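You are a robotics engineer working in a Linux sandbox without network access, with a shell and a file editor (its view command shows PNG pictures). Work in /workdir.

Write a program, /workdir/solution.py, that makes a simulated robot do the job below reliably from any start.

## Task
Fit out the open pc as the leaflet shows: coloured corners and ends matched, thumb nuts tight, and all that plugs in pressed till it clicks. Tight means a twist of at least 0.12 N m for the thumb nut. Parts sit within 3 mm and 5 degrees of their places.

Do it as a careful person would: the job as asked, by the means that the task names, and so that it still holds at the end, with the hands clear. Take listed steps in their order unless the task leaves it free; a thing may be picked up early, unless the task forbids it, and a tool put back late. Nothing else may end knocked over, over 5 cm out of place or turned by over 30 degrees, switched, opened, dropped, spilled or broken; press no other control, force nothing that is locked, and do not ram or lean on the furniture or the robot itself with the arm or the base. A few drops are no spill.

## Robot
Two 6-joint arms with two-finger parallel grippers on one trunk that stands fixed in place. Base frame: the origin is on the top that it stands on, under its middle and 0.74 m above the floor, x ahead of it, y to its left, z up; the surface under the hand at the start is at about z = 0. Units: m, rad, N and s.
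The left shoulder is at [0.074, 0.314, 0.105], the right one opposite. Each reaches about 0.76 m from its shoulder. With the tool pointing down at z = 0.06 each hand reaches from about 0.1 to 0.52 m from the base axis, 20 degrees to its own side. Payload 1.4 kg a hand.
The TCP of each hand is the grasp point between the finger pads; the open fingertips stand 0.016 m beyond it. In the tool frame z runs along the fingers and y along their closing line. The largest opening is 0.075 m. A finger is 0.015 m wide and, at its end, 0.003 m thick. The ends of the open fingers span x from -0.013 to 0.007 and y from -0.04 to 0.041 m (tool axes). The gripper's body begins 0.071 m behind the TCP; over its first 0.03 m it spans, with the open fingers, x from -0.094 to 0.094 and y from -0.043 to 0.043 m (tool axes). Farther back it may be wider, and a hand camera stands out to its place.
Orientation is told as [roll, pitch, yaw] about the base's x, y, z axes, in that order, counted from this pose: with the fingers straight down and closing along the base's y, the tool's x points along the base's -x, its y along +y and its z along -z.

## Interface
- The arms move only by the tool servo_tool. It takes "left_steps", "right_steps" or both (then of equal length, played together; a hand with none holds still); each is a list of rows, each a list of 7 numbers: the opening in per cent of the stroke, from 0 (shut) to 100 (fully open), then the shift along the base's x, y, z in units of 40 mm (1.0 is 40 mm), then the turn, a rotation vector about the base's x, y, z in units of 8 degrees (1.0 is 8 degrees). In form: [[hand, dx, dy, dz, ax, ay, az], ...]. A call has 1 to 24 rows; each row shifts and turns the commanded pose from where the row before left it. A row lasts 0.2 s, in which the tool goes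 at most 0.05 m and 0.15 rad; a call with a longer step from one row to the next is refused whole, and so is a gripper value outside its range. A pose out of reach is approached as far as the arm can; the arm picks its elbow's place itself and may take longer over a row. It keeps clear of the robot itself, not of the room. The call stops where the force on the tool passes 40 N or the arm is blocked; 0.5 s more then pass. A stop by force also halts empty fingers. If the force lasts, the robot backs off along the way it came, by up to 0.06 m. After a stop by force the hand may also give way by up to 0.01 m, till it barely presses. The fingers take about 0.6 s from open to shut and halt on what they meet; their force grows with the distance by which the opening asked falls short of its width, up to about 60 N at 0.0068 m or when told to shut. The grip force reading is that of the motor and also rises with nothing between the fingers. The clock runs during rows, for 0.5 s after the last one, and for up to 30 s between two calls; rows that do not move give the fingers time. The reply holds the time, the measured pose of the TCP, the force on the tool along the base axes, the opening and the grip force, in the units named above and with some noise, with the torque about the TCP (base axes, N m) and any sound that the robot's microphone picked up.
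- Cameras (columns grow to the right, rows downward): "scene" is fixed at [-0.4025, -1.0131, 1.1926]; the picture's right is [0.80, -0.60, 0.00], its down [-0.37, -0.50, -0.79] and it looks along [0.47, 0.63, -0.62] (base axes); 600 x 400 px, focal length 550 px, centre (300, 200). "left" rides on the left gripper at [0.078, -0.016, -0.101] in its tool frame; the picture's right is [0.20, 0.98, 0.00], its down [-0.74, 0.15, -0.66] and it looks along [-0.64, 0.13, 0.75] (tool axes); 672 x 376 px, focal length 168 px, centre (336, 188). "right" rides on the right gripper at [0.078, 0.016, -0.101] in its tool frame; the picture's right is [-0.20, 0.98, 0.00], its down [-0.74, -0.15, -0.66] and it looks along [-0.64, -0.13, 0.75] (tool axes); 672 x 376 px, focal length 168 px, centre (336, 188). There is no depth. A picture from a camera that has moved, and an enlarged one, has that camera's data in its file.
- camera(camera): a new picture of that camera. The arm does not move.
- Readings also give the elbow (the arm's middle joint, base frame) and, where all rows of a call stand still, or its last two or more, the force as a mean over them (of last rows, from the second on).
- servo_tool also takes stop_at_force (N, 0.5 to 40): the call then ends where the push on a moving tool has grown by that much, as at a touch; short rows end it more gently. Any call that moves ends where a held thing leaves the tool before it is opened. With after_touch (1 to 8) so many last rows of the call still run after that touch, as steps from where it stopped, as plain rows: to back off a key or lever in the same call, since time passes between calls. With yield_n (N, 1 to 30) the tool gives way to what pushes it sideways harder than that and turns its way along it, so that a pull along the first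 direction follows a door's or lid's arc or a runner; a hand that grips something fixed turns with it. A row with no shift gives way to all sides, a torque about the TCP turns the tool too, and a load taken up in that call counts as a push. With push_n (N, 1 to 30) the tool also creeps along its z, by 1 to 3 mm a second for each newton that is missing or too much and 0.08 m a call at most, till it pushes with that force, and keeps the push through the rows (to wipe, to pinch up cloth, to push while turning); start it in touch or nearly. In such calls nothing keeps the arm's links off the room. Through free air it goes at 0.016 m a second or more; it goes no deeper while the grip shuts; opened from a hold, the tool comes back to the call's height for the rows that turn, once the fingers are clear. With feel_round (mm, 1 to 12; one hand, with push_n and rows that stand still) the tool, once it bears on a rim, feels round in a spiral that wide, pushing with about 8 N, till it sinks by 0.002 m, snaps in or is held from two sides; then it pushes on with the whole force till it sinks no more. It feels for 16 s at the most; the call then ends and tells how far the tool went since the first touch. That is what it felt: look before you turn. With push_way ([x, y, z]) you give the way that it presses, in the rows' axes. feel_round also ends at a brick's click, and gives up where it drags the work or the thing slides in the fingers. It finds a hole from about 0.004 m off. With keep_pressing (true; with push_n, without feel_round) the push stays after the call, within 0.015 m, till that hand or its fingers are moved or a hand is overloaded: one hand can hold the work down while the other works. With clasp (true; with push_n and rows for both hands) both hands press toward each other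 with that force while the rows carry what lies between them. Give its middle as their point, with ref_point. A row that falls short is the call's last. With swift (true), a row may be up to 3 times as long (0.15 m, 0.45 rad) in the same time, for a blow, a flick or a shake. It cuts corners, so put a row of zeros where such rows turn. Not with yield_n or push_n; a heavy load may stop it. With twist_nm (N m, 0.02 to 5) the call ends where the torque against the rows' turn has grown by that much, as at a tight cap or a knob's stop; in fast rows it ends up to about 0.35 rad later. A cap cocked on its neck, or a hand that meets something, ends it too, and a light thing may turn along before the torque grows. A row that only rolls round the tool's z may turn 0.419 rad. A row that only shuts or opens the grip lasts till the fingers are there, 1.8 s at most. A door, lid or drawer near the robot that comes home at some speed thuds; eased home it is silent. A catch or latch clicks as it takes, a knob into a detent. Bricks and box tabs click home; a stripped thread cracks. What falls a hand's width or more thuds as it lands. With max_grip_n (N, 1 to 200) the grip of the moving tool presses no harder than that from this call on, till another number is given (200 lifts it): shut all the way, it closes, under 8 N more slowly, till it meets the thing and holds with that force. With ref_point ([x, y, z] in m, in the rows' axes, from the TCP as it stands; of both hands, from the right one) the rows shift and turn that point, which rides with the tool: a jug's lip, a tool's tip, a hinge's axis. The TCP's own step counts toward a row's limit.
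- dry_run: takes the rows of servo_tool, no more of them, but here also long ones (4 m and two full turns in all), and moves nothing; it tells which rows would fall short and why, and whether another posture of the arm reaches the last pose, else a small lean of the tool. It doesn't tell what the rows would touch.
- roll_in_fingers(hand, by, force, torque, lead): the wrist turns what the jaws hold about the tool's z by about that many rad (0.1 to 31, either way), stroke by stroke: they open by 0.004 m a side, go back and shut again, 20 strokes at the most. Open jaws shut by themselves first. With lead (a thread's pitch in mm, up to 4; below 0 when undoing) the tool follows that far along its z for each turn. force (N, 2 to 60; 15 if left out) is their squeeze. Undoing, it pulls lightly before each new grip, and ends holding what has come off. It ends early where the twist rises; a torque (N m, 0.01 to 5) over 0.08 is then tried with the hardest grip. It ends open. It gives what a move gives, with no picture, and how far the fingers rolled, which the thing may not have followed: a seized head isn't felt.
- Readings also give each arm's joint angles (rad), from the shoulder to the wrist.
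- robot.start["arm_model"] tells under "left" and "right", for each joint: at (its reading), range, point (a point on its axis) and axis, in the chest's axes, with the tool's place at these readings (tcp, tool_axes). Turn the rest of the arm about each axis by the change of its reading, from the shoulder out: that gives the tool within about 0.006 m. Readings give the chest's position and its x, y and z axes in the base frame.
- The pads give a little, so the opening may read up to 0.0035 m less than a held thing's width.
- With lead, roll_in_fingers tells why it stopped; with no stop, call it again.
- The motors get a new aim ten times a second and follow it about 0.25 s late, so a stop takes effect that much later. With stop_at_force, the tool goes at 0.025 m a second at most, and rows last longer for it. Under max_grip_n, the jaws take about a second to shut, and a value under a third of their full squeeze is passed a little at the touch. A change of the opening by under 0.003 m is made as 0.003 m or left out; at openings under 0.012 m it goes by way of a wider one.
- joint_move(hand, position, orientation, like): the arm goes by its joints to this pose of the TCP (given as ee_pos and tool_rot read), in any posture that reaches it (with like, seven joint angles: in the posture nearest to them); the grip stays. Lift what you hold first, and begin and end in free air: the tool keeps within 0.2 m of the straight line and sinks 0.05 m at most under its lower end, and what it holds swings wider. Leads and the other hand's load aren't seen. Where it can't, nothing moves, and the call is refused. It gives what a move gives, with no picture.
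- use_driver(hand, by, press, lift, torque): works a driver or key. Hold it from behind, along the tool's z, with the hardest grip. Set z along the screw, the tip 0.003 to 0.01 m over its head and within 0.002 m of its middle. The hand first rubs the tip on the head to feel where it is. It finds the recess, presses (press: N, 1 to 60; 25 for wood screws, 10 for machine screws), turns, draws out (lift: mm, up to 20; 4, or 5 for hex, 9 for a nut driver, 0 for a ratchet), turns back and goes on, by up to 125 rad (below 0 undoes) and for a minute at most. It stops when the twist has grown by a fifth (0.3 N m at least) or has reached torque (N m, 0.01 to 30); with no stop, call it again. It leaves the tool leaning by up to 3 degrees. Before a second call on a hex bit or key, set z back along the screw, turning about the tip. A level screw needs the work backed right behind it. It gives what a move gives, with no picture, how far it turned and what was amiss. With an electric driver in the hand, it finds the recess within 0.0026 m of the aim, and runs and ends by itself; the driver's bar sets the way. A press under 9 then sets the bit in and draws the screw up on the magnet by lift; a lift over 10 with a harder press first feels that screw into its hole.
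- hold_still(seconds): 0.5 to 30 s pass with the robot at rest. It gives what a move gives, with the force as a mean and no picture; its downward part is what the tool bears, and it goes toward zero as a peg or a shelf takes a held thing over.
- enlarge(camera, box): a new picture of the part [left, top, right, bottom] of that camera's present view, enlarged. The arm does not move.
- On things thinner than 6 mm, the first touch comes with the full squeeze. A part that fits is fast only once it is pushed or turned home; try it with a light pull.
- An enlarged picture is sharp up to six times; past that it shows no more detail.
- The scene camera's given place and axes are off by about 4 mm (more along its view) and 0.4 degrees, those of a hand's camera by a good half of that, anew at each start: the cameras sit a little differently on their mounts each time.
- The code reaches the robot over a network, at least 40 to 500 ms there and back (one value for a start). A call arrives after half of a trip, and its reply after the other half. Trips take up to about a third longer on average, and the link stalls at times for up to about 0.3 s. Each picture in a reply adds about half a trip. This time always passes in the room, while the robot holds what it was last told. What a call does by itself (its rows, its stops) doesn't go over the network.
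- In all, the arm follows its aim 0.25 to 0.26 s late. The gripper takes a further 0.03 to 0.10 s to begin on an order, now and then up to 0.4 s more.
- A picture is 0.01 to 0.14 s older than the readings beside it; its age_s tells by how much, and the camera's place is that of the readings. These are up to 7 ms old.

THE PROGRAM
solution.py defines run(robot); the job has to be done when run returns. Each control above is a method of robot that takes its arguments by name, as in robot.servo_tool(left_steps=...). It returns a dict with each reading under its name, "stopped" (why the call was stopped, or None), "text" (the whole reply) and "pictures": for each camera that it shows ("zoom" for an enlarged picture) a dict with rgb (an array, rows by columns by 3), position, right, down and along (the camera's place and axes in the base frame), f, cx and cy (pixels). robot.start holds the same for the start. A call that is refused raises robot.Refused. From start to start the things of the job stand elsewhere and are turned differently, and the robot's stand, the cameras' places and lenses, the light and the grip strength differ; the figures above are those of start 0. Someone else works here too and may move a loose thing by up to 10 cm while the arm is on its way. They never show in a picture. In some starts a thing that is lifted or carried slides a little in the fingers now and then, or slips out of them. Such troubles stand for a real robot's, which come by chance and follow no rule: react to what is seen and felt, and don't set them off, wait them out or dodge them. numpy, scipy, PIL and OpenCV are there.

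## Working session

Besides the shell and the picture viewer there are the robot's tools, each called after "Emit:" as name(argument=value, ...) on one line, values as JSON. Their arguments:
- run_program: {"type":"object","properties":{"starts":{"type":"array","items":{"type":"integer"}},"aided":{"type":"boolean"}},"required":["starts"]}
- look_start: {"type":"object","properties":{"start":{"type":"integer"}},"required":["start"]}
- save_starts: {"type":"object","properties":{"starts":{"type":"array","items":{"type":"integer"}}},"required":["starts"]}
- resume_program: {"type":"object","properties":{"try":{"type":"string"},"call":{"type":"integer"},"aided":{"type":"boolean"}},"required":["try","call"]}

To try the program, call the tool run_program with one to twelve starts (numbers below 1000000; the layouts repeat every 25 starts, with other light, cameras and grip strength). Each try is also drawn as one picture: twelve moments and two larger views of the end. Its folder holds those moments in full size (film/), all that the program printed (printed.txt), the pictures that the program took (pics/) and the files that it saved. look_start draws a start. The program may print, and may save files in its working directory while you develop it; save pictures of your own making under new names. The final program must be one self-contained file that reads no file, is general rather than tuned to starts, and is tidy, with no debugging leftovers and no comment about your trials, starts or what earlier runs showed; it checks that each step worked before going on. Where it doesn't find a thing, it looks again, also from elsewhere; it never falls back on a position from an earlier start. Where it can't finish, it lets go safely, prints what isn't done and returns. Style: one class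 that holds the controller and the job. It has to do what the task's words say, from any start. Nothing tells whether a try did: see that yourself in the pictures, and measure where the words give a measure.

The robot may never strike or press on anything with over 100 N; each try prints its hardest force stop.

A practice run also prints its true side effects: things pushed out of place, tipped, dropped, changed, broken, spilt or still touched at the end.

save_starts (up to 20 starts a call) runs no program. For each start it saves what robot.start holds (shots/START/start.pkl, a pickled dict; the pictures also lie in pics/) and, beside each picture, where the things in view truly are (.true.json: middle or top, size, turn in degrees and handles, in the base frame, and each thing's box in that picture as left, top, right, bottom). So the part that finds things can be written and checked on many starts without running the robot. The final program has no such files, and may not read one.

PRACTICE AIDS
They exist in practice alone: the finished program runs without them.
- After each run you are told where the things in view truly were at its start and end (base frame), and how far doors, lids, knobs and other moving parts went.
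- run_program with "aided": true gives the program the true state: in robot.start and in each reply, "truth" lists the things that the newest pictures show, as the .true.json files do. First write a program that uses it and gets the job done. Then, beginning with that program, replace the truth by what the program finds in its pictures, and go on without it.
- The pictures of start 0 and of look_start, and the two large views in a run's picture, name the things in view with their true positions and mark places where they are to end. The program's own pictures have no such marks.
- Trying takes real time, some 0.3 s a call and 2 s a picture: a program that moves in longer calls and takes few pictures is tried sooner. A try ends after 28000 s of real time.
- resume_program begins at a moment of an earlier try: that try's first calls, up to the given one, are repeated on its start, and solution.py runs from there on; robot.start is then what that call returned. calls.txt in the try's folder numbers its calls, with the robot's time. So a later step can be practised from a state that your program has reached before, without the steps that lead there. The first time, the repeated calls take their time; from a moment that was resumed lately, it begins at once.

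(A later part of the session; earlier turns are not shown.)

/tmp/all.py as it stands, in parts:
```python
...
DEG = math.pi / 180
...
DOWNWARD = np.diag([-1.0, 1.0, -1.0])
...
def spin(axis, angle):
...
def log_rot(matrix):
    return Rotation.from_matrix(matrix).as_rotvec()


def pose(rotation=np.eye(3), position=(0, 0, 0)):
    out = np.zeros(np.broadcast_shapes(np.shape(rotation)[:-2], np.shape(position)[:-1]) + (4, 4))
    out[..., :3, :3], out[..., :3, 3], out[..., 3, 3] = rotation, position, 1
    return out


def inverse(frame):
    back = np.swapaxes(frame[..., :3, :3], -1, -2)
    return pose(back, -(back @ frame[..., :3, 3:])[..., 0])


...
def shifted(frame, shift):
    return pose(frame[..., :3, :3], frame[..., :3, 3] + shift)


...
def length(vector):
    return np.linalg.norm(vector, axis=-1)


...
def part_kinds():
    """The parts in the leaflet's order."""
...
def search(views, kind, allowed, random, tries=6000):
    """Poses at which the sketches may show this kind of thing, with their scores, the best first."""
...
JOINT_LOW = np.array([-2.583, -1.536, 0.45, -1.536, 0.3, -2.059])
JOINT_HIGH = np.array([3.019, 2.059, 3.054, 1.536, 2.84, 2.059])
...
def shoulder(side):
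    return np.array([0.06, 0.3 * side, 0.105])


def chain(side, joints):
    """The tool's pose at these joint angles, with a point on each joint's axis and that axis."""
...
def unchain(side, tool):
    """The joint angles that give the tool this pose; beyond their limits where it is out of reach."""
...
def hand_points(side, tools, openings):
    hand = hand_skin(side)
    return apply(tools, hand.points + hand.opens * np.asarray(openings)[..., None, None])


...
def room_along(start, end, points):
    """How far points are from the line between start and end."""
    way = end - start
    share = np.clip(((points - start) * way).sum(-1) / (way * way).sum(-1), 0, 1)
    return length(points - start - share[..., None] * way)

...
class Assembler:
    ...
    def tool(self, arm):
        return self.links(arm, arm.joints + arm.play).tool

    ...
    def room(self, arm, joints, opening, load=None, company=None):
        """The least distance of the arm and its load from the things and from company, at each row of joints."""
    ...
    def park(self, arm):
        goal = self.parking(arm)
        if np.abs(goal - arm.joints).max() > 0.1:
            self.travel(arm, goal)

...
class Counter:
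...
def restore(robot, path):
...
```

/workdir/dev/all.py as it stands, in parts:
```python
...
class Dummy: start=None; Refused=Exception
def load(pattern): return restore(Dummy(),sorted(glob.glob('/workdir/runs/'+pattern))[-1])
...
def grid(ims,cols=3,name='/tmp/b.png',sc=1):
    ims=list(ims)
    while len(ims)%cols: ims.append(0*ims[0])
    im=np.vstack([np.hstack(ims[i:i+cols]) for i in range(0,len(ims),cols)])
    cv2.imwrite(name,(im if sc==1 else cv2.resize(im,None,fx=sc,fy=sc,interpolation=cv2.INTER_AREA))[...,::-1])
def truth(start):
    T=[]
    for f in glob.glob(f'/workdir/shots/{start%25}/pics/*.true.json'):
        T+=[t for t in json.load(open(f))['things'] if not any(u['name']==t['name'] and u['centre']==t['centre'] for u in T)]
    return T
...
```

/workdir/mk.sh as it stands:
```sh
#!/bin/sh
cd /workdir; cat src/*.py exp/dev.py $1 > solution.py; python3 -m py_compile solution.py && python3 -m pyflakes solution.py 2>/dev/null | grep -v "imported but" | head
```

```bash
cd /workdir; grep -n "plan" runs/030_start11/log.txt | head -14 | cut -c1-120; ls runs/030_start11/*.pkl; python3 - <<'E'
exec(open('/workdir/dev/all.py').read())
np.set_printoptions(precision=3)
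for f in sorted(glob.glob('/workdir/runs/030_start11/*trouble.pkl'))[1:3]:
    b=restore(Dummy(),f); arm,q=b.attempt; print(arm.name,'goal',q,'at',arm.joints,'open',arm.opening)
    for qq in (q,arm.joints):
        L=chain(arm.side,qq); P=hand_points(arm.side,L.tool,arm.opening); d=length(P[:,:2]-shoulder(arm.side)[:2])
        print(L.tool[:3].ravel(),'col %.3f z %.3f'%(d.min(),P[d.argmin(),2]),inverse(L.tool)[:3]@np.r_[P[d.argmin()],1],'upper %.3f'%room_along(L.points[1],L.points[2],P).min(), 'room',b.room(arm,qq[None],arm.opening))
E
```

```text
2:[226] plan thumb nut holds [6, 0] ends [0.6 inf] cost 10.8 left hand_over
3:[226] plan thumb nut holds [0, 0] ends [0.6 inf] cost inf
4:[226] plan thumb nut holds [12, 0] ends [0.6 inf] cost 11.2 left hand_over
5:[226] plan thumb nut holds [8, 0] ends [0.6 inf] cost 11.6 left hand_over
8:[243] plan thumb nut holds [0, 0] ends [0.8 inf] cost inf
9:[243] plan thumb nut holds [0, 0] ends [0.6 inf] cost inf
10:[243] plan thumb nut holds [12, 0] ends [0.7 inf] cost 11.6 left hand_over
11:[243] plan thumb nut holds [8, 0] ends [0.7 inf] cost 11.9 left hand_over
13:[250] plan thumb nut holds [0, 0] ends [0.7 inf] cost inf
14:[250] plan thumb nut holds [0, 0] ends [0.7 inf] cost inf
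15:[250] plan thumb nut holds [12, 0] ends [0.6 inf] cost inf
16:[250] plan thumb nut holds [8, 0] ends [0.7 inf] cost 12.0 left hand_over
19:[265] plan thumb nut holds [1, 0] ends [ 1. inf] cost 10.1 left hand_over
25:[290] plan thumb nut holds [0, 1] ends [0.7 inf] cost 5.2 right hand_over
runs/030_start11/state_0237_trouble.pkl
runs/030_start11/state_0245_trouble.pkl
runs/030_start11/state_0499_after_2_0.pkl
runs/030_start11/state_0503_trouble.pkl
runs/030_start11/state_0518_trouble.pkl
runs/030_start11/state_0730_after_2_3.pkl
left goal [ 1.238 -0.584  2.512  1.222  1.455  1.477] at [ 1.207 -0.582  2.497  1.229  1.46   1.454] open 0.027200000000000002
[-0.965 -0.237 -0.111  0.04  -0.235  0.972 -0.031  0.167  0.116 -0.004 -0.993  0.062] col 0.081 z 0.146 [-0.044  0.043 -0.09 ] upper 0.065 room [0.025]
[-0.964 -0.245 -0.104  0.045 -0.242  0.969 -0.038  0.166  0.11  -0.011 -0.994  0.065] col 0.083 z 0.149 [-0.043  0.043 -0.09 ] upper 0.067 room [0.026]
left goal [ 1.238 -0.584  2.512  1.222  1.455  1.477] at [ 1.22  -0.571  2.498  1.223  1.461  1.475] open 0.027200000000000002
[-0.965 -0.237 -0.111  0.04  -0.235  0.972 -0.031  0.167  0.116 -0.004 -0.993  0.062] col 0.081 z 0.146 [-0.043  0.043 -0.09 ] upper 0.065 room [0.025]
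[-0.962 -0.253 -0.106  0.044 -0.251  0.967 -0.03   0.164  0.11  -0.003 -0.994  0.064] col 0.084 z 0.148 [-0.044  0.043 -0.09 ] upper 0.068 room [0.026]
```

```bash
cd /workdir; python3 - <<'E'
exec(open('/workdir/dev/all.py').read())
import collections
for s in range(20):
    T=truth(s); pc=[t for t in T if t['name']=='open pc'][0]['centre']
    out=[]
    for t in T:
        if not any(t['name'].endswith(k.name) for k in part_kinds.__wrapped__()) if 0 else ('key' in t['name'] or 'pad' in t['name'] or 'open' in t['name']): continue
        c=np.array(t['centre']); r=min(length((c-shoulder(sd))[:2]) for sd in (1,-1))
        if r<0.17 or c[0]<0.12 or r>0.56: out.append('%s(%d,%d)r%d'%(t['name'].split()[-2][:4] if 'proc' not in t['name'] else 'proc',c[0]*1e3,c[1]*1e3,r*1e3))
    print(s,pc[:2],' '.join(out))
E
cat > exp/r2.py <<'E'

def run(robot):
    a=restore(robot,'020_start11/state_*stock.pkl'); import re
    def dry(arm,qs):
        aims=np.concatenate([[arm.aim],chain(arm.side,np.array(qs)).tool])
        turns = log_rot(aims[1:, :3, :3] @ np.swapaxes(aims[:-1, :3, :3], 1, 2)) / (8 * DEG)
        rows=np.c_[np.full(len(turns),arm.opening/.075*100),np.diff(aims[:, :3, 3], axis=0) / 0.04,turns]
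        try: r=robot.dry_run(**{arm.name+'_steps':rows.tolist()})
        except robot.Refused as e: return 'refused %s'%e
        return r['text']
    for arm in a.arms: a.park(arm)
    R=np.random.default_rng(0); D=[]
    for n in range(500):
        arm=a.arms[n%2]; s=arm.side
        while 1:
            p=np.array([R.uniform(-0.02,0.17),s*R.uniform(-0.1,0.45),R.uniform(0.02,0.12)])
            T=pose(spin(Z,R.uniform(-3.2,3.2))@spin(Y,R.uniform(-.7,.6))@spin(X,R.normal()*.1)@DOWNWARD,p)
            Ts=shifted(T,np.linspace(1,0,19)[:,None]*np.array([0.12,0,0.0])); qs=unchain(s,Ts)
            if (np.minimum(qs-JOINT_LOW,JOINT_HIGH+[1.5,0,0,0,0,0]-qs)>0.02).all(): break
        qs=list(np.linspace(unchain(s,arm.aim),qs[0],6)[1:-1])+list(qs)
        D.append((s,np.array(qs),dry(arm,qs)))
    _pk.dump(D,open('dry.pk','wb'))
E
./mk.sh exp/r2.py
```

```text
Traceback (most recent call last):
  File "<stdin>", line 4, in <module>
IndexError: list index out of range
```

Emit:
resume_program(try="020_start11", call=118)

```text
start 11: the program ran to its end; ended at 230 s after 501 calls; force stops 0; side effects: none; picture: runs/031_start11/film.png
truly, at the start (base frame, m): processor middle [0.261, 0.146, 0.023], turned -90.0 degrees; large heat sink middle [0.401, 0.146, 0.018], turned -91.0 degrees; power supply middle [0.519, 0.106, 0.028], turned 111.0 degrees; thumb nut middle [0.055, 0.167, 0.008], turned 91.0 degrees; thumb nut middle [0.176, 0.298, 0.008], turned -180.0 degrees; thumb nut middle [0.661, 0.1, 0.008], turned -8.0 degrees; red cooler fan middle [0.393, 0.006, 0.008], turned -73.0 degrees; small heat sink middle [0.502, -0.016, 0.01], turned 179.0 degrees; memory module middle [0.236, 0.616, 0.029], turned -91.0 degrees; memory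 module middle [0.28, 0.616, 0.029], turned -91.0 degrees; graphics card middle [0.17, 0.617, 0.008], turned -112.0 degrees; network card middle [0.164, 0.48, 0.006], turned 7.0 degrees; disk drive middle [0.424, 0.615, 0.046], turned -91.0 degrees; disk drive middle [0.47, 0.614, 0.046], turned -91.0 degrees; number pad middle [0.366, -0.29, 0.008], turned -90.0 degrees; open pc middle [0.368, 0.37, 0.02], turned -90.0 degrees
truly, at the end (base frame, m): processor middle [0.261, 0.146, 0.023], turned -90.0 degrees; large heat sink middle [0.401, 0.146, 0.018], turned -91.0 degrees; white case fan middle [0.257, 0.04, 0.036], turned -90.0 degrees; power supply middle [0.519, 0.106, 0.028], turned 111.0 degrees; thumb nut middle [0.055, 0.167, 0.008], turned 91.0 degrees; thumb nut middle [0.176, 0.298, 0.008], turned -180.0 degrees; thumb nut middle [0.187, 0.133, 0.008], turned 177.0 degrees; thumb nut middle [0.661, 0.1, 0.008], turned -8.0 degrees; red cooler fan middle [0.393, 0.006, 0.008], turned -73.0 degrees; memory module middle [0.236, 0.616, 0.029], turned -91.0 degrees; memory module middle [0.28, 0.616, 0.029], turned -91.0 degrees; graphics card middle [0.17, 0.617, 0.008], turned -112.0 degrees; network card middle [0.164, 0.48, 0.006], turned 7.0 degrees; disk drive middle [0.424, 0.615, 0.046], turned -91.0 degrees; disk drive middle [0.47, 0.614, 0.046], turned -91.0 degrees; open pc middle [0.368, 0.37, 0.02], turned -90.0 degrees
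```

```bash
cd /workdir; python3 - <<'E'
exec(open('/workdir/dev/all.py').read())
import re,collections
D=pickle.load(open('runs/031_start11/dry.pk','rb')); C=collections.Counter(); OK=[];BAD=[]
for s,qs,t in D:
    m=re.search(r'\(row (\d+): ([^;]*);',t)
    if not m: C['fine' if 'short' not in t else t[:50]]+=1; OK+=[(s,q) for q in qs[4:]]; continue
    C[m[2]]+=1; r=int(m[1])-1; OK+=[(s,q) for q in qs[4:r]]
    if r>4 and 'body' in m[2]: BAD.append((s,qs[r]))
print(C,len(OK),len(BAD))
pickle.dump((OK,BAD),open('/tmp/okbad.pk','wb'))
def pts(s,q):
    L=chain(s,q); P=hand_points(s,L.tool,.075); return P*[1,s,1],L.points*[1,s,1]
# occupancy of hand points in OK samples, by height slab
ims=[]
P=np.concatenate([pts(s,q)[0] for s,q in OK[::2]])
for z0,z1 in ((0,.03),(.03,.06),(.06,.09),(.09,.12),(.12,.15),(.15,.2),(.2,.3),(.3,.4)):
    im=np.zeros((160,330,3),np.uint8); Q=P[(P[:,2]>z0)&(P[:,2]<z1)]
    i=np.clip(((0.16-Q[:,0])/.002).astype(int),0,159); j=np.clip(((Q[:,1]+.15)/.002).astype(int),0,329); im[i,j]=200
    im[80,::4]=(255,0,0); im[::4,75]=(255,0,0); cv2.circle(im,(225,50),22,(0,255,0)); cv2.putText(im,'%.2f'%z0,(2,150),0,.5,(255,255,0)); ims.append(im)
grid(ims,2,sc=2)
for s in range(20):
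    T=truth(s); out=[]
    for t in T:
        if 'key' in t['name'] or 'pad' in t['name'] or 'open' in t['name']: continue
        c=np.array(t['centre']); r=min(length((c-shoulder(sd))[:2]) for sd in (1,-1))
        if r<0.15 or c[0]<0.11 or r>0.56: out.append('%s(%d,%d)r%d'%(t['name'].replace('thumb ','')[:5],c[0]*1e3,c[1]*1e3,r*1e3))
    print(s,[t['centre'][:2] for t in T if t['name']=='open pc'],' '.join(out))
E
```

```text
Counter({"the arm would meet the robot's body": 273, 'fine': 225, 'the arm would meet the other arm': 2}) 6500 204
0 [] nut(107,56)r248
1 [] large(151,-414)r145 nut(188,-262)r133
2 [] power(635,-216)r581 netwo(198,318)r139
3 [] power(619,-140)r581 nut(204,-271)r146
4 [] nut(138,-188)r136 red c(97,-69)r233 netwo(170,375)r133
5 [] nut(196,-245)r146 nut(145,-250)r98 netwo(171,360)r126
6 [] large(83,-114)r187 white(198,-318)r139 netwo(165,296)r105
7 [] red c(30,-161)r142 small(652,-289)r592 netwo(176,371)r136
8 [] nut(160,-392)r135 nut(75,-110)r190 netwo(166,202)r144
9 [] nut(94,61)r241 nut(154,-222)r122
10 [] nut(100,-120)r184
11 [[0.368, 0.37]] nut(55,167)r133 nut(176,298)r116 nut(661,100)r633
12 [] large(106,85)r219 nut(106,-73)r231
13 [] 
14 [] nut(109,15)r289 nut(158,235)r117 nut(151,277)r93
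15 [] graph(193,350)r142
16 [] power(637,58)r625 nut(18,134)r171
17 [] nut(176,-217)r142 nut(164,-274)r107 small(621,-379)r566
18 [] nut(154,318)r95 nut(163,247)r115 small(572,-5)r590 graph(92,596)r297
19 [] nut(191,-347)r139 red c(149,-222)r118 small(619,-231)r563
```

View /tmp/b.png

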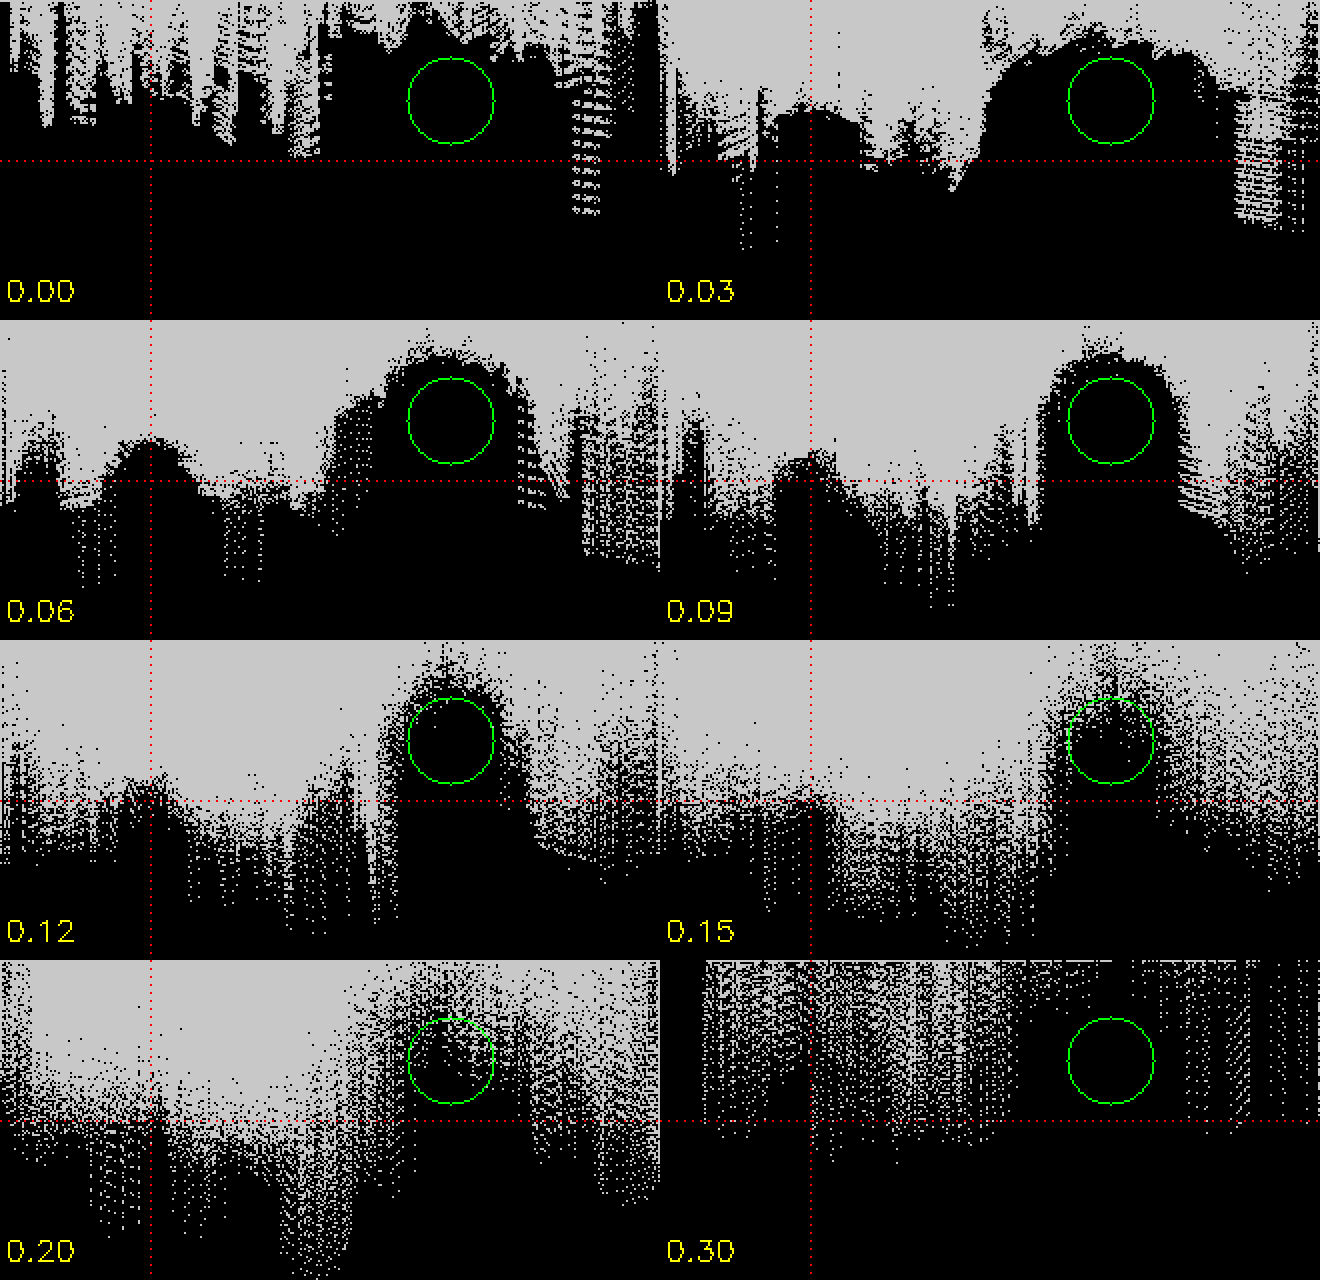

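```bash
cd /workdir; ls; wc -l src/*.py exp/dev.py dev/*.py; cat mk.sh
```

```text
__pycache__
dev
exp
mk.sh
pics
runs
shots
solution.py
src
start0
survey.py
survey2.py
    98 src/a_head.py
    90 src/b_solids.py
   208 src/c_models.py
   237 src/d_vision.py
   311 src/d_vision2.py
   189 src/e_arm.py
    44 src/f_map.py
    23 src/f_plan.py
   256 src/g_robot.py
   146 src/h_calib.py
    98 src/i_find.py
   144 src/j_plan.py
    84 src/k_work.py
   125 src/l_look.py
   176 src/m_hand.py
   104 src/n_job.py
    84 exp/dev.py
    33 dev/all.py
    31 dev/ba.py
   116 dev/base.py
    53 dev/det.py
     6 dev/ed.py
    28 dev/ff.py
    11 dev/fr.py
    12 dev/fr2.py
    24 dev/kin1.py
    38 dev/kin2.py
    15 dev/kin3.py
    19 dev/kin4.py
    37 dev/kin5.py
    27 dev/kin6.py
    84 dev/lib.py
    13 dev/mont.py
    28 dev/paint.py
    27 dev/pf.py
    24 dev/pf2.py
    38 dev/pf3.py
    14 dev/sh.py
    45 dev/sv.py
    12 dev/t.py
    46 dev/views.py
  3198 total
#!/bin/sh
cd /workdir; cat src/*.py exp/dev.py $1 > solution.py; python3 -m py_compile solution.py && python3 -m pyflakes solution.py 2>/dev/null | grep -v "imported but" | head
```

```bash
cd /workdir; cat src/a_head.py src/b_solids.py src/c_models.py
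```

```text
"""Fits out the open PC as its leaflet shows, with two arms and their hand cameras.

Every thing is a small model of convex solids. The cameras lay these models on their pictures to
tell where things are, and the same models keep the hands clear of what stands around. Lengths are
in m, except in the models, which are in mm.
"""
import functools
import heapq
import itertools
import math
from types import SimpleNamespace as Record

import cv2
import numpy as np
from scipy.optimize import least_squares
from scipy.spatial import ConvexHull
from scipy.spatial.transform import Rotation

cv2.setNumThreads(1)
MM = 0.001
DEG = math.pi / 180
UP = np.array([0.0, 0.0, 1.0])
DOWNWARD = np.diag([-1.0, 1.0, -1.0])
X, Y, Z = range(3)


# ---------------------------------------------------------------- poses (singly or in stacks)

def spin(axis, angle):
    angle = np.asarray(angle, float)
    i, j = (axis + 1) % 3, (axis + 2) % 3
    out = np.zeros(angle.shape + (3, 3))
    out[..., axis, axis] = 1
    out[..., i, i] = out[..., j, j] = np.cos(angle)
    out[..., j, i] = np.sin(angle)
    out[..., i, j] = -out[..., j, i]
    return out


def exp_rot(vector):
    return Rotation.from_rotvec(vector).as_matrix()


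def log_rot(matrix):
    return Rotation.from_matrix(matrix).as_rotvec()


def pose(rotation=np.eye(3), position=(0, 0, 0)):
    out = np.zeros(np.broadcast_shapes(np.shape(rotation)[:-2], np.shape(position)[:-1]) + (4, 4))
    out[..., :3, :3], out[..., :3, 3], out[..., 3, 3] = rotation, position, 1
    return out


def inverse(frame):
    back = np.swapaxes(frame[..., :3, :3], -1, -2)
    return pose(back, -(back @ frame[..., :3, 3:])[..., 0])


def apply(frame, points):
    """Points in a frame's axes, told in its parent's."""
    turned = np.asarray(points, float) @ np.swapaxes(frame[..., :3, :3], -1, -2)
    stacked = frame.ndim > 2 and np.ndim(points) > 1
    return turned + (frame[..., None, :3, 3] if stacked else frame[..., :3, 3])


def shifted(frame, shift):
    return pose(frame[..., :3, :3], frame[..., :3, 3] + shift)


def nudged(frame, step):
    """The frame after a small step (turn, shift) in its own axes."""
    return frame @ pose(exp_rot(step[..., :3]), step[..., 3:])


def gap(start, end):
    """The step (turn, shift) in start's axes that leads to end."""
    between = inverse(start) @ end
    return np.concatenate([log_rot(between[..., :3, :3]), between[..., :3, 3]], -1)


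def length(vector):
    return np.linalg.norm(vector, axis=-1)


def unit(vector):
    return np.asarray(vector, float) / np.maximum(length(vector), 1e-12)[..., None]


def axes_from(along, across):
    """The rotation whose z is along and whose y is as near to across as may be."""
    along = unit(along)
    first = unit(np.cross(across, along))
    return np.stack(np.broadcast_arrays(first, np.cross(along, first), along), -1)


def doubt(degrees, millimetres):
    """The covariance of a step, from its spreads about and along the axes."""
    return np.diag(np.r_[np.ones(3) * degrees * DEG, np.ones(3) * millimetres * MM] ** 2)

# ---------------------------------------------------------------- shapes

# Paints: log brightness against the table, two log colour ratios, and how far each may stray.
PAINTS = {
    "any": (0.0, 0.0, 0.0, 9.0, 9.0),
    "table": (-0.05, 0.0, 0.0, 0.4, 0.06),
    "black": (-1.45, 0.02, -0.01, 0.55, 0.18),
    "slate": (-0.75, 0.0, 0.02, 0.42, 0.1),
    "finger": (-1.15, 0.02, -0.03, 0.5, 0.13),
    "metal": (-0.3, 0.04, 0.0, 0.75, 0.19),
    "white": (-0.15, 0.05, -0.05, 0.5, 0.15),
    "paper": (0.15, 0.022, -0.043, 0.3, 0.035),
    "green": (-0.9, -0.58, -0.36, 0.55, 0.3),
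    "blue": (-1.0, -0.55, 0.6, 0.7, 0.3),
    "red": (-0.8, 0.9, -0.07, 0.6, 0.28),
    "purple": (-0.9, 0.37, 0.55, 0.6, 0.22),
    "yellow": (-0.4, 0.24, -1.2, 0.6, 0.38),
    "ochre": (-0.7, 0.19, -0.65, 0.5, 0.27),
    "pink": (-0.35, 0.32, 0.03, 0.55, 0.13),
}
PAINT_NAMES = list(PAINTS)
PAINT_TABLE = np.array(list(PAINTS.values()), np.float32)


def hull(paint, points):
    """A convex solid from its corners in mm: its planes and the edges between them."""
    points = np.asarray(points, float) * MM
    found = ConvexHull(points)
    planes, face = [], []
    for equation in found.equations:
        same = [i for i, p in enumerate(planes) if p[:3] @ equation[:3] > 1 - 1e-7]
        face.append(same[0] if same else len(planes))
        if not same:
            planes.append(equation)
    edges = [(*np.delete(found.simplices[i], k), face[i], face[j])
             for i, near in enumerate(found.neighbors) for k, j in enumerate(near)
             if i < j and face[i] != face[j]]
    return Record(paint=PAINT_NAMES.index(paint), points=points, planes=np.array(planes),
                  edges=np.array(edges))


def box(paint, xs, ys, zs):
    return [hull(paint, list(itertools.product(xs, ys, zs)))]


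def rod(paint, x, y, rings, sides=16, axis=2):
    """A round solid through (x, y) from rings of (height, radius), along z or another axis."""
    turn = np.arange(sides) * 2 * math.pi / sides
    points = [(x + r * math.cos(t), y + r * math.sin(t), z) for z, r in rings for t in turn]
    return [hull(paint, np.array(points)[:, {0: [2, 0, 1], 1: [0, 2, 1], 2: [0, 1, 2]}[axis]])]


def prism(paint, corners, zs):
    return [hull(paint, [(x, y, z) for x, y in corners for z in zs])]


def walls(paint, xs, ys, zs, thick):
    """An open frame with these outer bounds."""
    (x0, x1), (y0, y1) = xs, ys
    return (box(paint, (x0, x0 + thick), ys, zs) + box(paint, (x1 - thick, x1), ys, zs)
            + box(paint, xs, (y0, y0 + thick), zs) + box(paint, xs, (y1 - thick, y1), zs))


def skin(solids, spacing):
    """Points spread over the solids' faces, about this far apart."""
    points = []
    for solid in solids:
        for corners in solid.points[ConvexHull(solid.points).simplices]:
            count = int(length(corners - np.roll(corners, 1, 0)).max() / spacing * 1.5) + 1
            shares = np.array([(i, j, count - i - j) for i in range(count + 1) for j in range(count + 1 - i)])
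            points.append(shares / count @ corners)
    points = np.concatenate([s.points for s in solids] + points)
    return points[np.sort(np.unique(np.round(points / spacing), axis=0, return_index=True)[1])]


def body(solids):
    """Solids joined into one rigid shape, with flat tables of their edges."""
    points = np.concatenate([s.points for s in solids])
    low, high = points.min(0), points.max(0)
    bulk = [hull("any", points / MM)]
    return Record(
        solids=solids, low=low, high=high, middle=(low + high) / 2, foot=points[points[:, Z] < low[Z] + 7 * MM] * [1, 1, 0],
        templates={}, bulk=bulk, skin=skin(bulk, max(6 * MM, length(high - low) / 16)),
        ends=np.concatenate([s.points[s.edges[:, :2]] for s in solids]),
        normals=np.concatenate([s.planes[s.edges[:, 2:], :3] for s in solids]),
        owner=np.concatenate([np.full(len(s.edges), i) for i, s in enumerate(solids)]),
        corners=np.array([list(itertools.product(*zip(s.points.min(0), s.points.max(0))))
                          for s in solids]))


SIGNS = list(itertools.product((1, -1), (1, -1)))
FIRM = 35.5    # N, a little under the force at which the arms stop by themselves
SOCKET = (50.1, 44.6)
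STUDS = [(SOCKET[0] + 37.5 * i, SOCKET[1] + 37.5 * j) for i, j in SIGNS]


def span(middle, half):
    return middle - half, middle + half


def pc_shape():
    """The case and its board, in mm: x away from the robot, y to the left."""
    x, y = SOCKET
    solids = walls("black", (-110, 110), (-143, 143), (0, 33.8), 2.5)
    solids += box("metal", (-107.5, 107.5), (-140.5, 140.5), (0, 6))
    solids += box("green", (-103.3, 103.3), (-57.5, 137), (10.4, 12))
    solids += box("blue", (-27, -19.4), (22, 115.4), (12, 20))
    solids += box("white", (-79.2, -71.5), (78.3, 111.3), (12, 20))
    solids += box("ochre", span(x, 17.1), span(y, 17.1), (12, 19))
    solids += prism("yellow", [(33.3, 77.7), (17, 77.7), (17, 61.4)], (12, 12.2))
    for i, j in SIGNS:
        solids += box("black", (x + 19.3 * i, x + 22.3 * i), (y + 13.2 * j, y + 22.3 * j), (12, 21.8))
        solids += box("black", (x + 13.2 * i, x + 22.3 * i), (y + 19.3 * j, y + 22.3 * j), (12, 21.8))
    for x, y in [(5.1 + 11 * k, 99.7) for k in range(9)] + [(-56.1, 73.7 + 12 * k) for k in range(4)]:
        solids += rod("metal", x, y, [(12, 3.05), (18.7, 3.05)], 12)
    for x, y in STUDS:
        solids += rod("ochre", x, y, [(12, 4.15), (26.8, 4.15)], 12)
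        solids += rod("metal", x, y, [(26.8, 2.55), (38.5, 2.55), (40.3, 1.3)], 12)
    for y in (-20.8, -46.7):
        solids += box("black", (-48, 92.1), span(y, 4.3), (12, 20))
        solids += box("white", (92.1, 98.1), span(y, 4.3), (12, 23.6))
    for y in (-82.7, -118.7):
        solids += walls("black", (-104.1, 1.4), span(y, 8), (6, 28), 1.6)
        solids += box("yellow", (1.4, 4.2), span(y, 8), (6, 28))
        solids += box("black", (-102.5, -49), span(y, 6.4), (6, 11)) + box("black", (-4, -0.2), span(y, 6.4), (6, 11))
    solids += walls("metal", (11, 103.6), (-129.2, -72.1), (6, 20), 1.7)
    solids += walls("black", (18.6, 81.6), (111.7, 133.9), (12, 28), 1.7)
    solids += walls("black", (-96.7, -59.7), (-52.4, -15.4), (12, 18.2), 1.7)
    return body(solids)


def rack_shape():
    """The slotted foam holder."""
    solids = box("pink", (-135, 135), (-80, 80), (0, 8))
    for x in (-118, -74, -28, 28):
        solids += box("pink", span(x, 14.5), (-74.5, 74.5), (8, 17))
    for x in (71, 117):
        solids += walls("pink", span(x, 11.5), (-57, 57), (8, 28), 4)
    return body(solids)


def mat_shape():
    """The pegged foam holder."""
    solids = box("pink", (-100, 100), (-50, 50), (0, 8)) + box("pink", (-68, -42), (-34, -8), (8, 20))
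    solids += walls("pink", (16.4, 84.2), (-39.4, -12.6), (8, 20), 4)
    for x in (-78, -34, 10, 54):
        solids += rod("white", x, 30.4, [(8, 2), (18.5, 2)], 8)
    return body(solids)


def leaflet_shape():
    """A leaflet leaning back, from the middle of its foot."""
    return body([hull("paper", [(x + k, y, z) for x, z in ((0, 0), (157, 271)) for y in (-211, 211) for k in (0, 2)])])


# The parts, each turned as it sits in the PC, with its origin under the middle of what plugs in.

def processor_shape():
    return body(box("green", (-19, 19), (-19, 19), (0, 1.6)) + box("metal", (-17, 17), (-17, 17), (1.6, 4.8))
                + prism("yellow", [(-16, 16), (-3, 16), (-16, 3)], (4.8, 4.9)))


def large_sink_shape():
    solids = box("metal", (-17, 17), (-17, 17), (0, 2.7)) + box("metal", (-45, 45), (-45, 45), (2.7, 5.7))
    for k in range(14):
        solids += box("metal", (-28, 28), span(-27 + 54 * k / 13, 1), (5.7, 27.6))
    for i, j in SIGNS:
        solids += rod("any", 37.5 * i, 37.5 * j, [(5.7, 3.6), (5.8, 3.6)])
        solids += rod("black", 22.5 * i, 22.5 * j, [(27.6, 2), (32, 2), (34.8, 0.7)], 12)
    return body(solids)


def nut_shape():
    return body(rod("yellow", 0, 0, [(0, 5.5), (26, 5.5)], 24) + rod("yellow", 0, 0, [(26, 8.6), (38, 8.6)], 24))


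def cooler_fan_shape():
    solids = box("black", (-28, 28), (-28, 28), (0, 15))
    solids += rod("any", 0, 0, [(-0.05, 26), (15.05, 26)], 32) + rod("red", 0, 0, [(-0.1, 11), (15.1, 11)], 24)
    for i, j in SIGNS:
        solids += rod("any", 22.5 * i, 22.5 * j, [(-0.05, 2.5), (15.05, 2.5)], 12)
    return body(solids)


def case_fan_shape():
    return body(box("black", (-28, 28), (-7.5, 7.5), (0, 56)) + rod("any", 0, 28, [(-7.55, 26), (7.55, 26)], 32, Y)
                + rod("white", 0, 28, [(-7.6, 11), (7.6, 11)], 24, Y))


def small_sink_shape():
    solids = box("blue", (-15, 15), (-15, 15), (0, 3))
    for k in range(7):
        solids += box("blue", (-15, 15), span(-13.8 + 4.6 * k, 1.2), (3, 20))
    return body(solids)


def memory_shape():
    return body(box("red", (-66, 44.5), (-3.3, 3.3), (6.5, 36)) + box("white", (44.5, 66), (-3.3, 3.3), (6.5, 36))
                + box("yellow", (-64, 64), (-0.8, 0.8), (0, 6.5)))


def graphics_shape():
    solids = box("black", (-0.8, 0.8), (-65.5, 66.3), (6.6, 60.5)) + box("yellow", (-0.8, 0.8), (-43, 43), (0, 6.6))
    solids += box("purple", (-13.3, -0.8), (-61.5, 47.6), (7.6, 60)) + box("metal", (-15, 3), (66.3, 67.5), (6.6, 65))
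    solids += rod("black", -11, 33.3, [(-13.4, 22), (-13.3, 22)], 24, X)
    return body(solids + rod("metal", -11, 33.3, [(-13.5, 8), (-13.4, 8)], 16, X))


def network_shape():
    solids = box("green", (-0.8, 0.8), (-34.3, 40.2), (6.6, 52.5)) + box("yellow", (-0.8, 0.8), (-12.3, 12.3), (0, 6.6))
    solids += box("green", (-9.1, -0.8), (-27.5, 14.3), (9.7, 51.6)) + box("metal", (-15, 3), (40.2, 41.4), (6.6, 56.6))
    return body(solids + box("metal", (-12.7, -0.8), (18.6, 40.2), (7.1, 26.4)))


def drive_shape():
    solids = box("metal", (-50, 50), (-4.7, 4.7), (5, 71.7)) + box("black", (4, 44), (-2.7, 2.7), (0, 5))
    return body(solids + box("black", (-50, 26.2), (-4.7, 4.7), (71.7, 74.7))
                + box("yellow", (26.2, 50), (-4.7, 4.7), (71.7, 74.7)))


def supply_shape():
    solids = box("slate", (-42.5, 42.5), (-25, 25), (0, 55)) + box("white", (-34, 34), (-25.1, 25.1), (18, 40))
    for k in range(-5, 6):
        solids += box("black", span(6.7 * k, 1.5), (-17, 17), (55, 55.1))
    return body(solids)


def site(x, y, z, axis, width, depth):
    """A place to grip: its middle, the axis along which the jaws close, its width, how far the tips go past it."""
    return Record(point=np.array([x, y, z]) * MM, axis=axis, width=width * MM, depth=depth * MM)


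def kind(name, shape, marks, seats=(), sites=(), entry=0, symmetry=1, doubles=(), heights=(0, 8), rests=(0,),
         stands=False, base=None, force=6, clicks=False, proud=0):
    """A kind of thing.

    marks are the paints by which it is spotted, doubles the quarter turns after which it looks much
    the same, heights those of what it may rest on and rests its leans about y there. It enters its
    seats in the PC, or on another part as its base, over entry mm, in any of symmetry turns, and is
    pressed with up to force N; a nut then stands proud mm over its seat. One that stands can be set down."""
    turns = pose(spin(Z, np.arange(symmetry) * 2 * math.pi / symmetry))
    return Record(name=name, shape=shape, marks=marks, seats=np.array(seats) * MM, entry=entry * MM, turns=turns,
                  grips=grips_of(shape, sites, turns), doubles=doubles, heights=heights,
                  rests=spin(Y, np.array(rests) * DEG), leans=int(any(rests)), stands=stands, base=base,
                  force=force, clicks=clicks, proud=proud * MM, slant=(12 if proud else 4) * DEG)


def tumbled(kind):
    """The same kind of thing after a fall: it may lie on any side, and in the PC as well."""
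    sides = np.r_[kind.rests, spin(Y, np.array([0, 90, -90, 180]) * DEG), spin(X, np.array([90, -90]) * DEG)]
    return Record(**{**vars(kind), "rests": sides[:10], "leans": 2, "heights": (0, 0, 8, 12, 20, 30)})


def part_kinds():
    """The parts in the leaflet's order."""
    return [
        kind("processor", processor_shape(), ["yellow"], [(*SOCKET, 19)],
             [site(0, 0, 0.8, axis, 38, depth) for axis in (X, Y) for depth in (2.5, 4.5)],
             entry=3, doubles=(1, 2, 3), heights=(20,), stands=True),
        kind("large heat sink", large_sink_shape(), ["metal"], [(*SOCKET, 24)],
             [site(0, 0, 18, axis, 56, 7) for axis in (X, Y)],
             entry=14, symmetry=2, doubles=(1,), heights=(0,), stands=True),
        kind("thumb nut", nut_shape(), ["yellow"], [(*stud, 29.8) for stud in STUDS],
             [site(0, 0, 32, Y, 17.2, 4.5), site(0, 0, 9, Y, 11, 3.5), site(0, 0, 14, Y, 11, 3.5)],
             entry=10.5, symmetry=12, doubles=(2,), heights=(0, 0, 8), rests=(83,), force=2, proud=4.2),
        kind("red cooler fan", cooler_fan_shape(), ["red"], [(*SOCKET, 51.6)],
             [site(0, 0, 8, Y, 56, 4)], entry=7, symmetry=4, stands=True, base="large heat sink",
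             force=FIRM, clicks=True),
        kind("small heat sink", small_sink_shape(), ["blue"], [(-78.2, -33.9, 13)],
             [site(0, 0, 13, axis, 30, 5) for axis in (X, Y)], entry=5.2, symmetry=2, doubles=(1,), stands=True,
             force=FIRM, clicks=True),
        kind("case fan", case_fan_shape(), ["black"], [(50.1, 122.8, 12)],
             [site(0, 0, 44, X, 56, 8)] + [site(x, 0, 47, Y, 15, 9) for x in (0, 20)] + [site(20, 0, 14, Y, 15, 6)],
             entry=16, symmetry=2, heights=(8,), force=FIRM),
        kind("memory module", memory_shape(), ["red"], [(22.05, y, 13.5) for y in (-20.8, -46.7)],
             [site(x, 0, 26, Y, 6.6, 8) for x in (0, -20, 20, -48, 48)], entry=6.5, doubles=(2,), heights=(11,),
             force=FIRM, clicks=True),
        kind("network card", network_shape(), ["green"], [(-75.35, 94.8, 13.5)],
             [site(-4.15, y, 39, X, 9.9, 8) for y in (0, -16)]
             + [site(-2, 0, 26.25, Z, 52.5, 5), site(-2, 26, 29.55, Z, 45.9, 5), site(-2, -23, 29.55, Z, 45.9, 5)],
             entry=6.5, doubles=(1, 2, 3), heights=(0, 10), rests=(0, -90, -90), force=FIRM, clicks=True),
        kind("graphics card", graphics_shape(), ["black", "purple", "yellow"], [(-23.2, 68.7, 13.5)],
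             [site(-6.25, y, 46, X, 14.1, 9) for y in (0, -22, 22, -48)]
             + [site(-3, y, 30.25, Z, 60.5, 6) for y in (0, -32, 32)]
             + [site(-3, y, 33.55, Z, 53.9, 5) for y in (-54, 54)],
             entry=6.5, doubles=(2,), heights=(0, 10), rests=(0, -90, -90), force=FIRM, clicks=True),
        kind("disk drive", drive_shape(), ["yellow"], [(-51.35, y, 6.2) for y in (-82.7, -118.7)],
             [site(x, 0, 58, Y, 9.4, 10) for x in (0, -16, 16, -32, 32)] + [site(x, 0, 24, Y, 9.4, 10) for x in (-30, 0, 30)],
             entry=22, doubles=(2,), heights=(8,), force=FIRM, clicks=True),
        kind("power supply", supply_shape(), ["slate", "black"], [(57.3, -100.65, 6)],
             [site(x, 0, 42, Y, 50, 9) for x in (0, -16, 16)], entry=14, symmetry=2, heights=(0,), stands=True, force=FIRM),
    ]


def holder_kinds():
    return [kind(name, shape, ["pink"], doubles=(2,), heights=(0,))
            for name, shape in (("slotted holder", rack_shape()), ("pegged holder", mat_shape()))]
```

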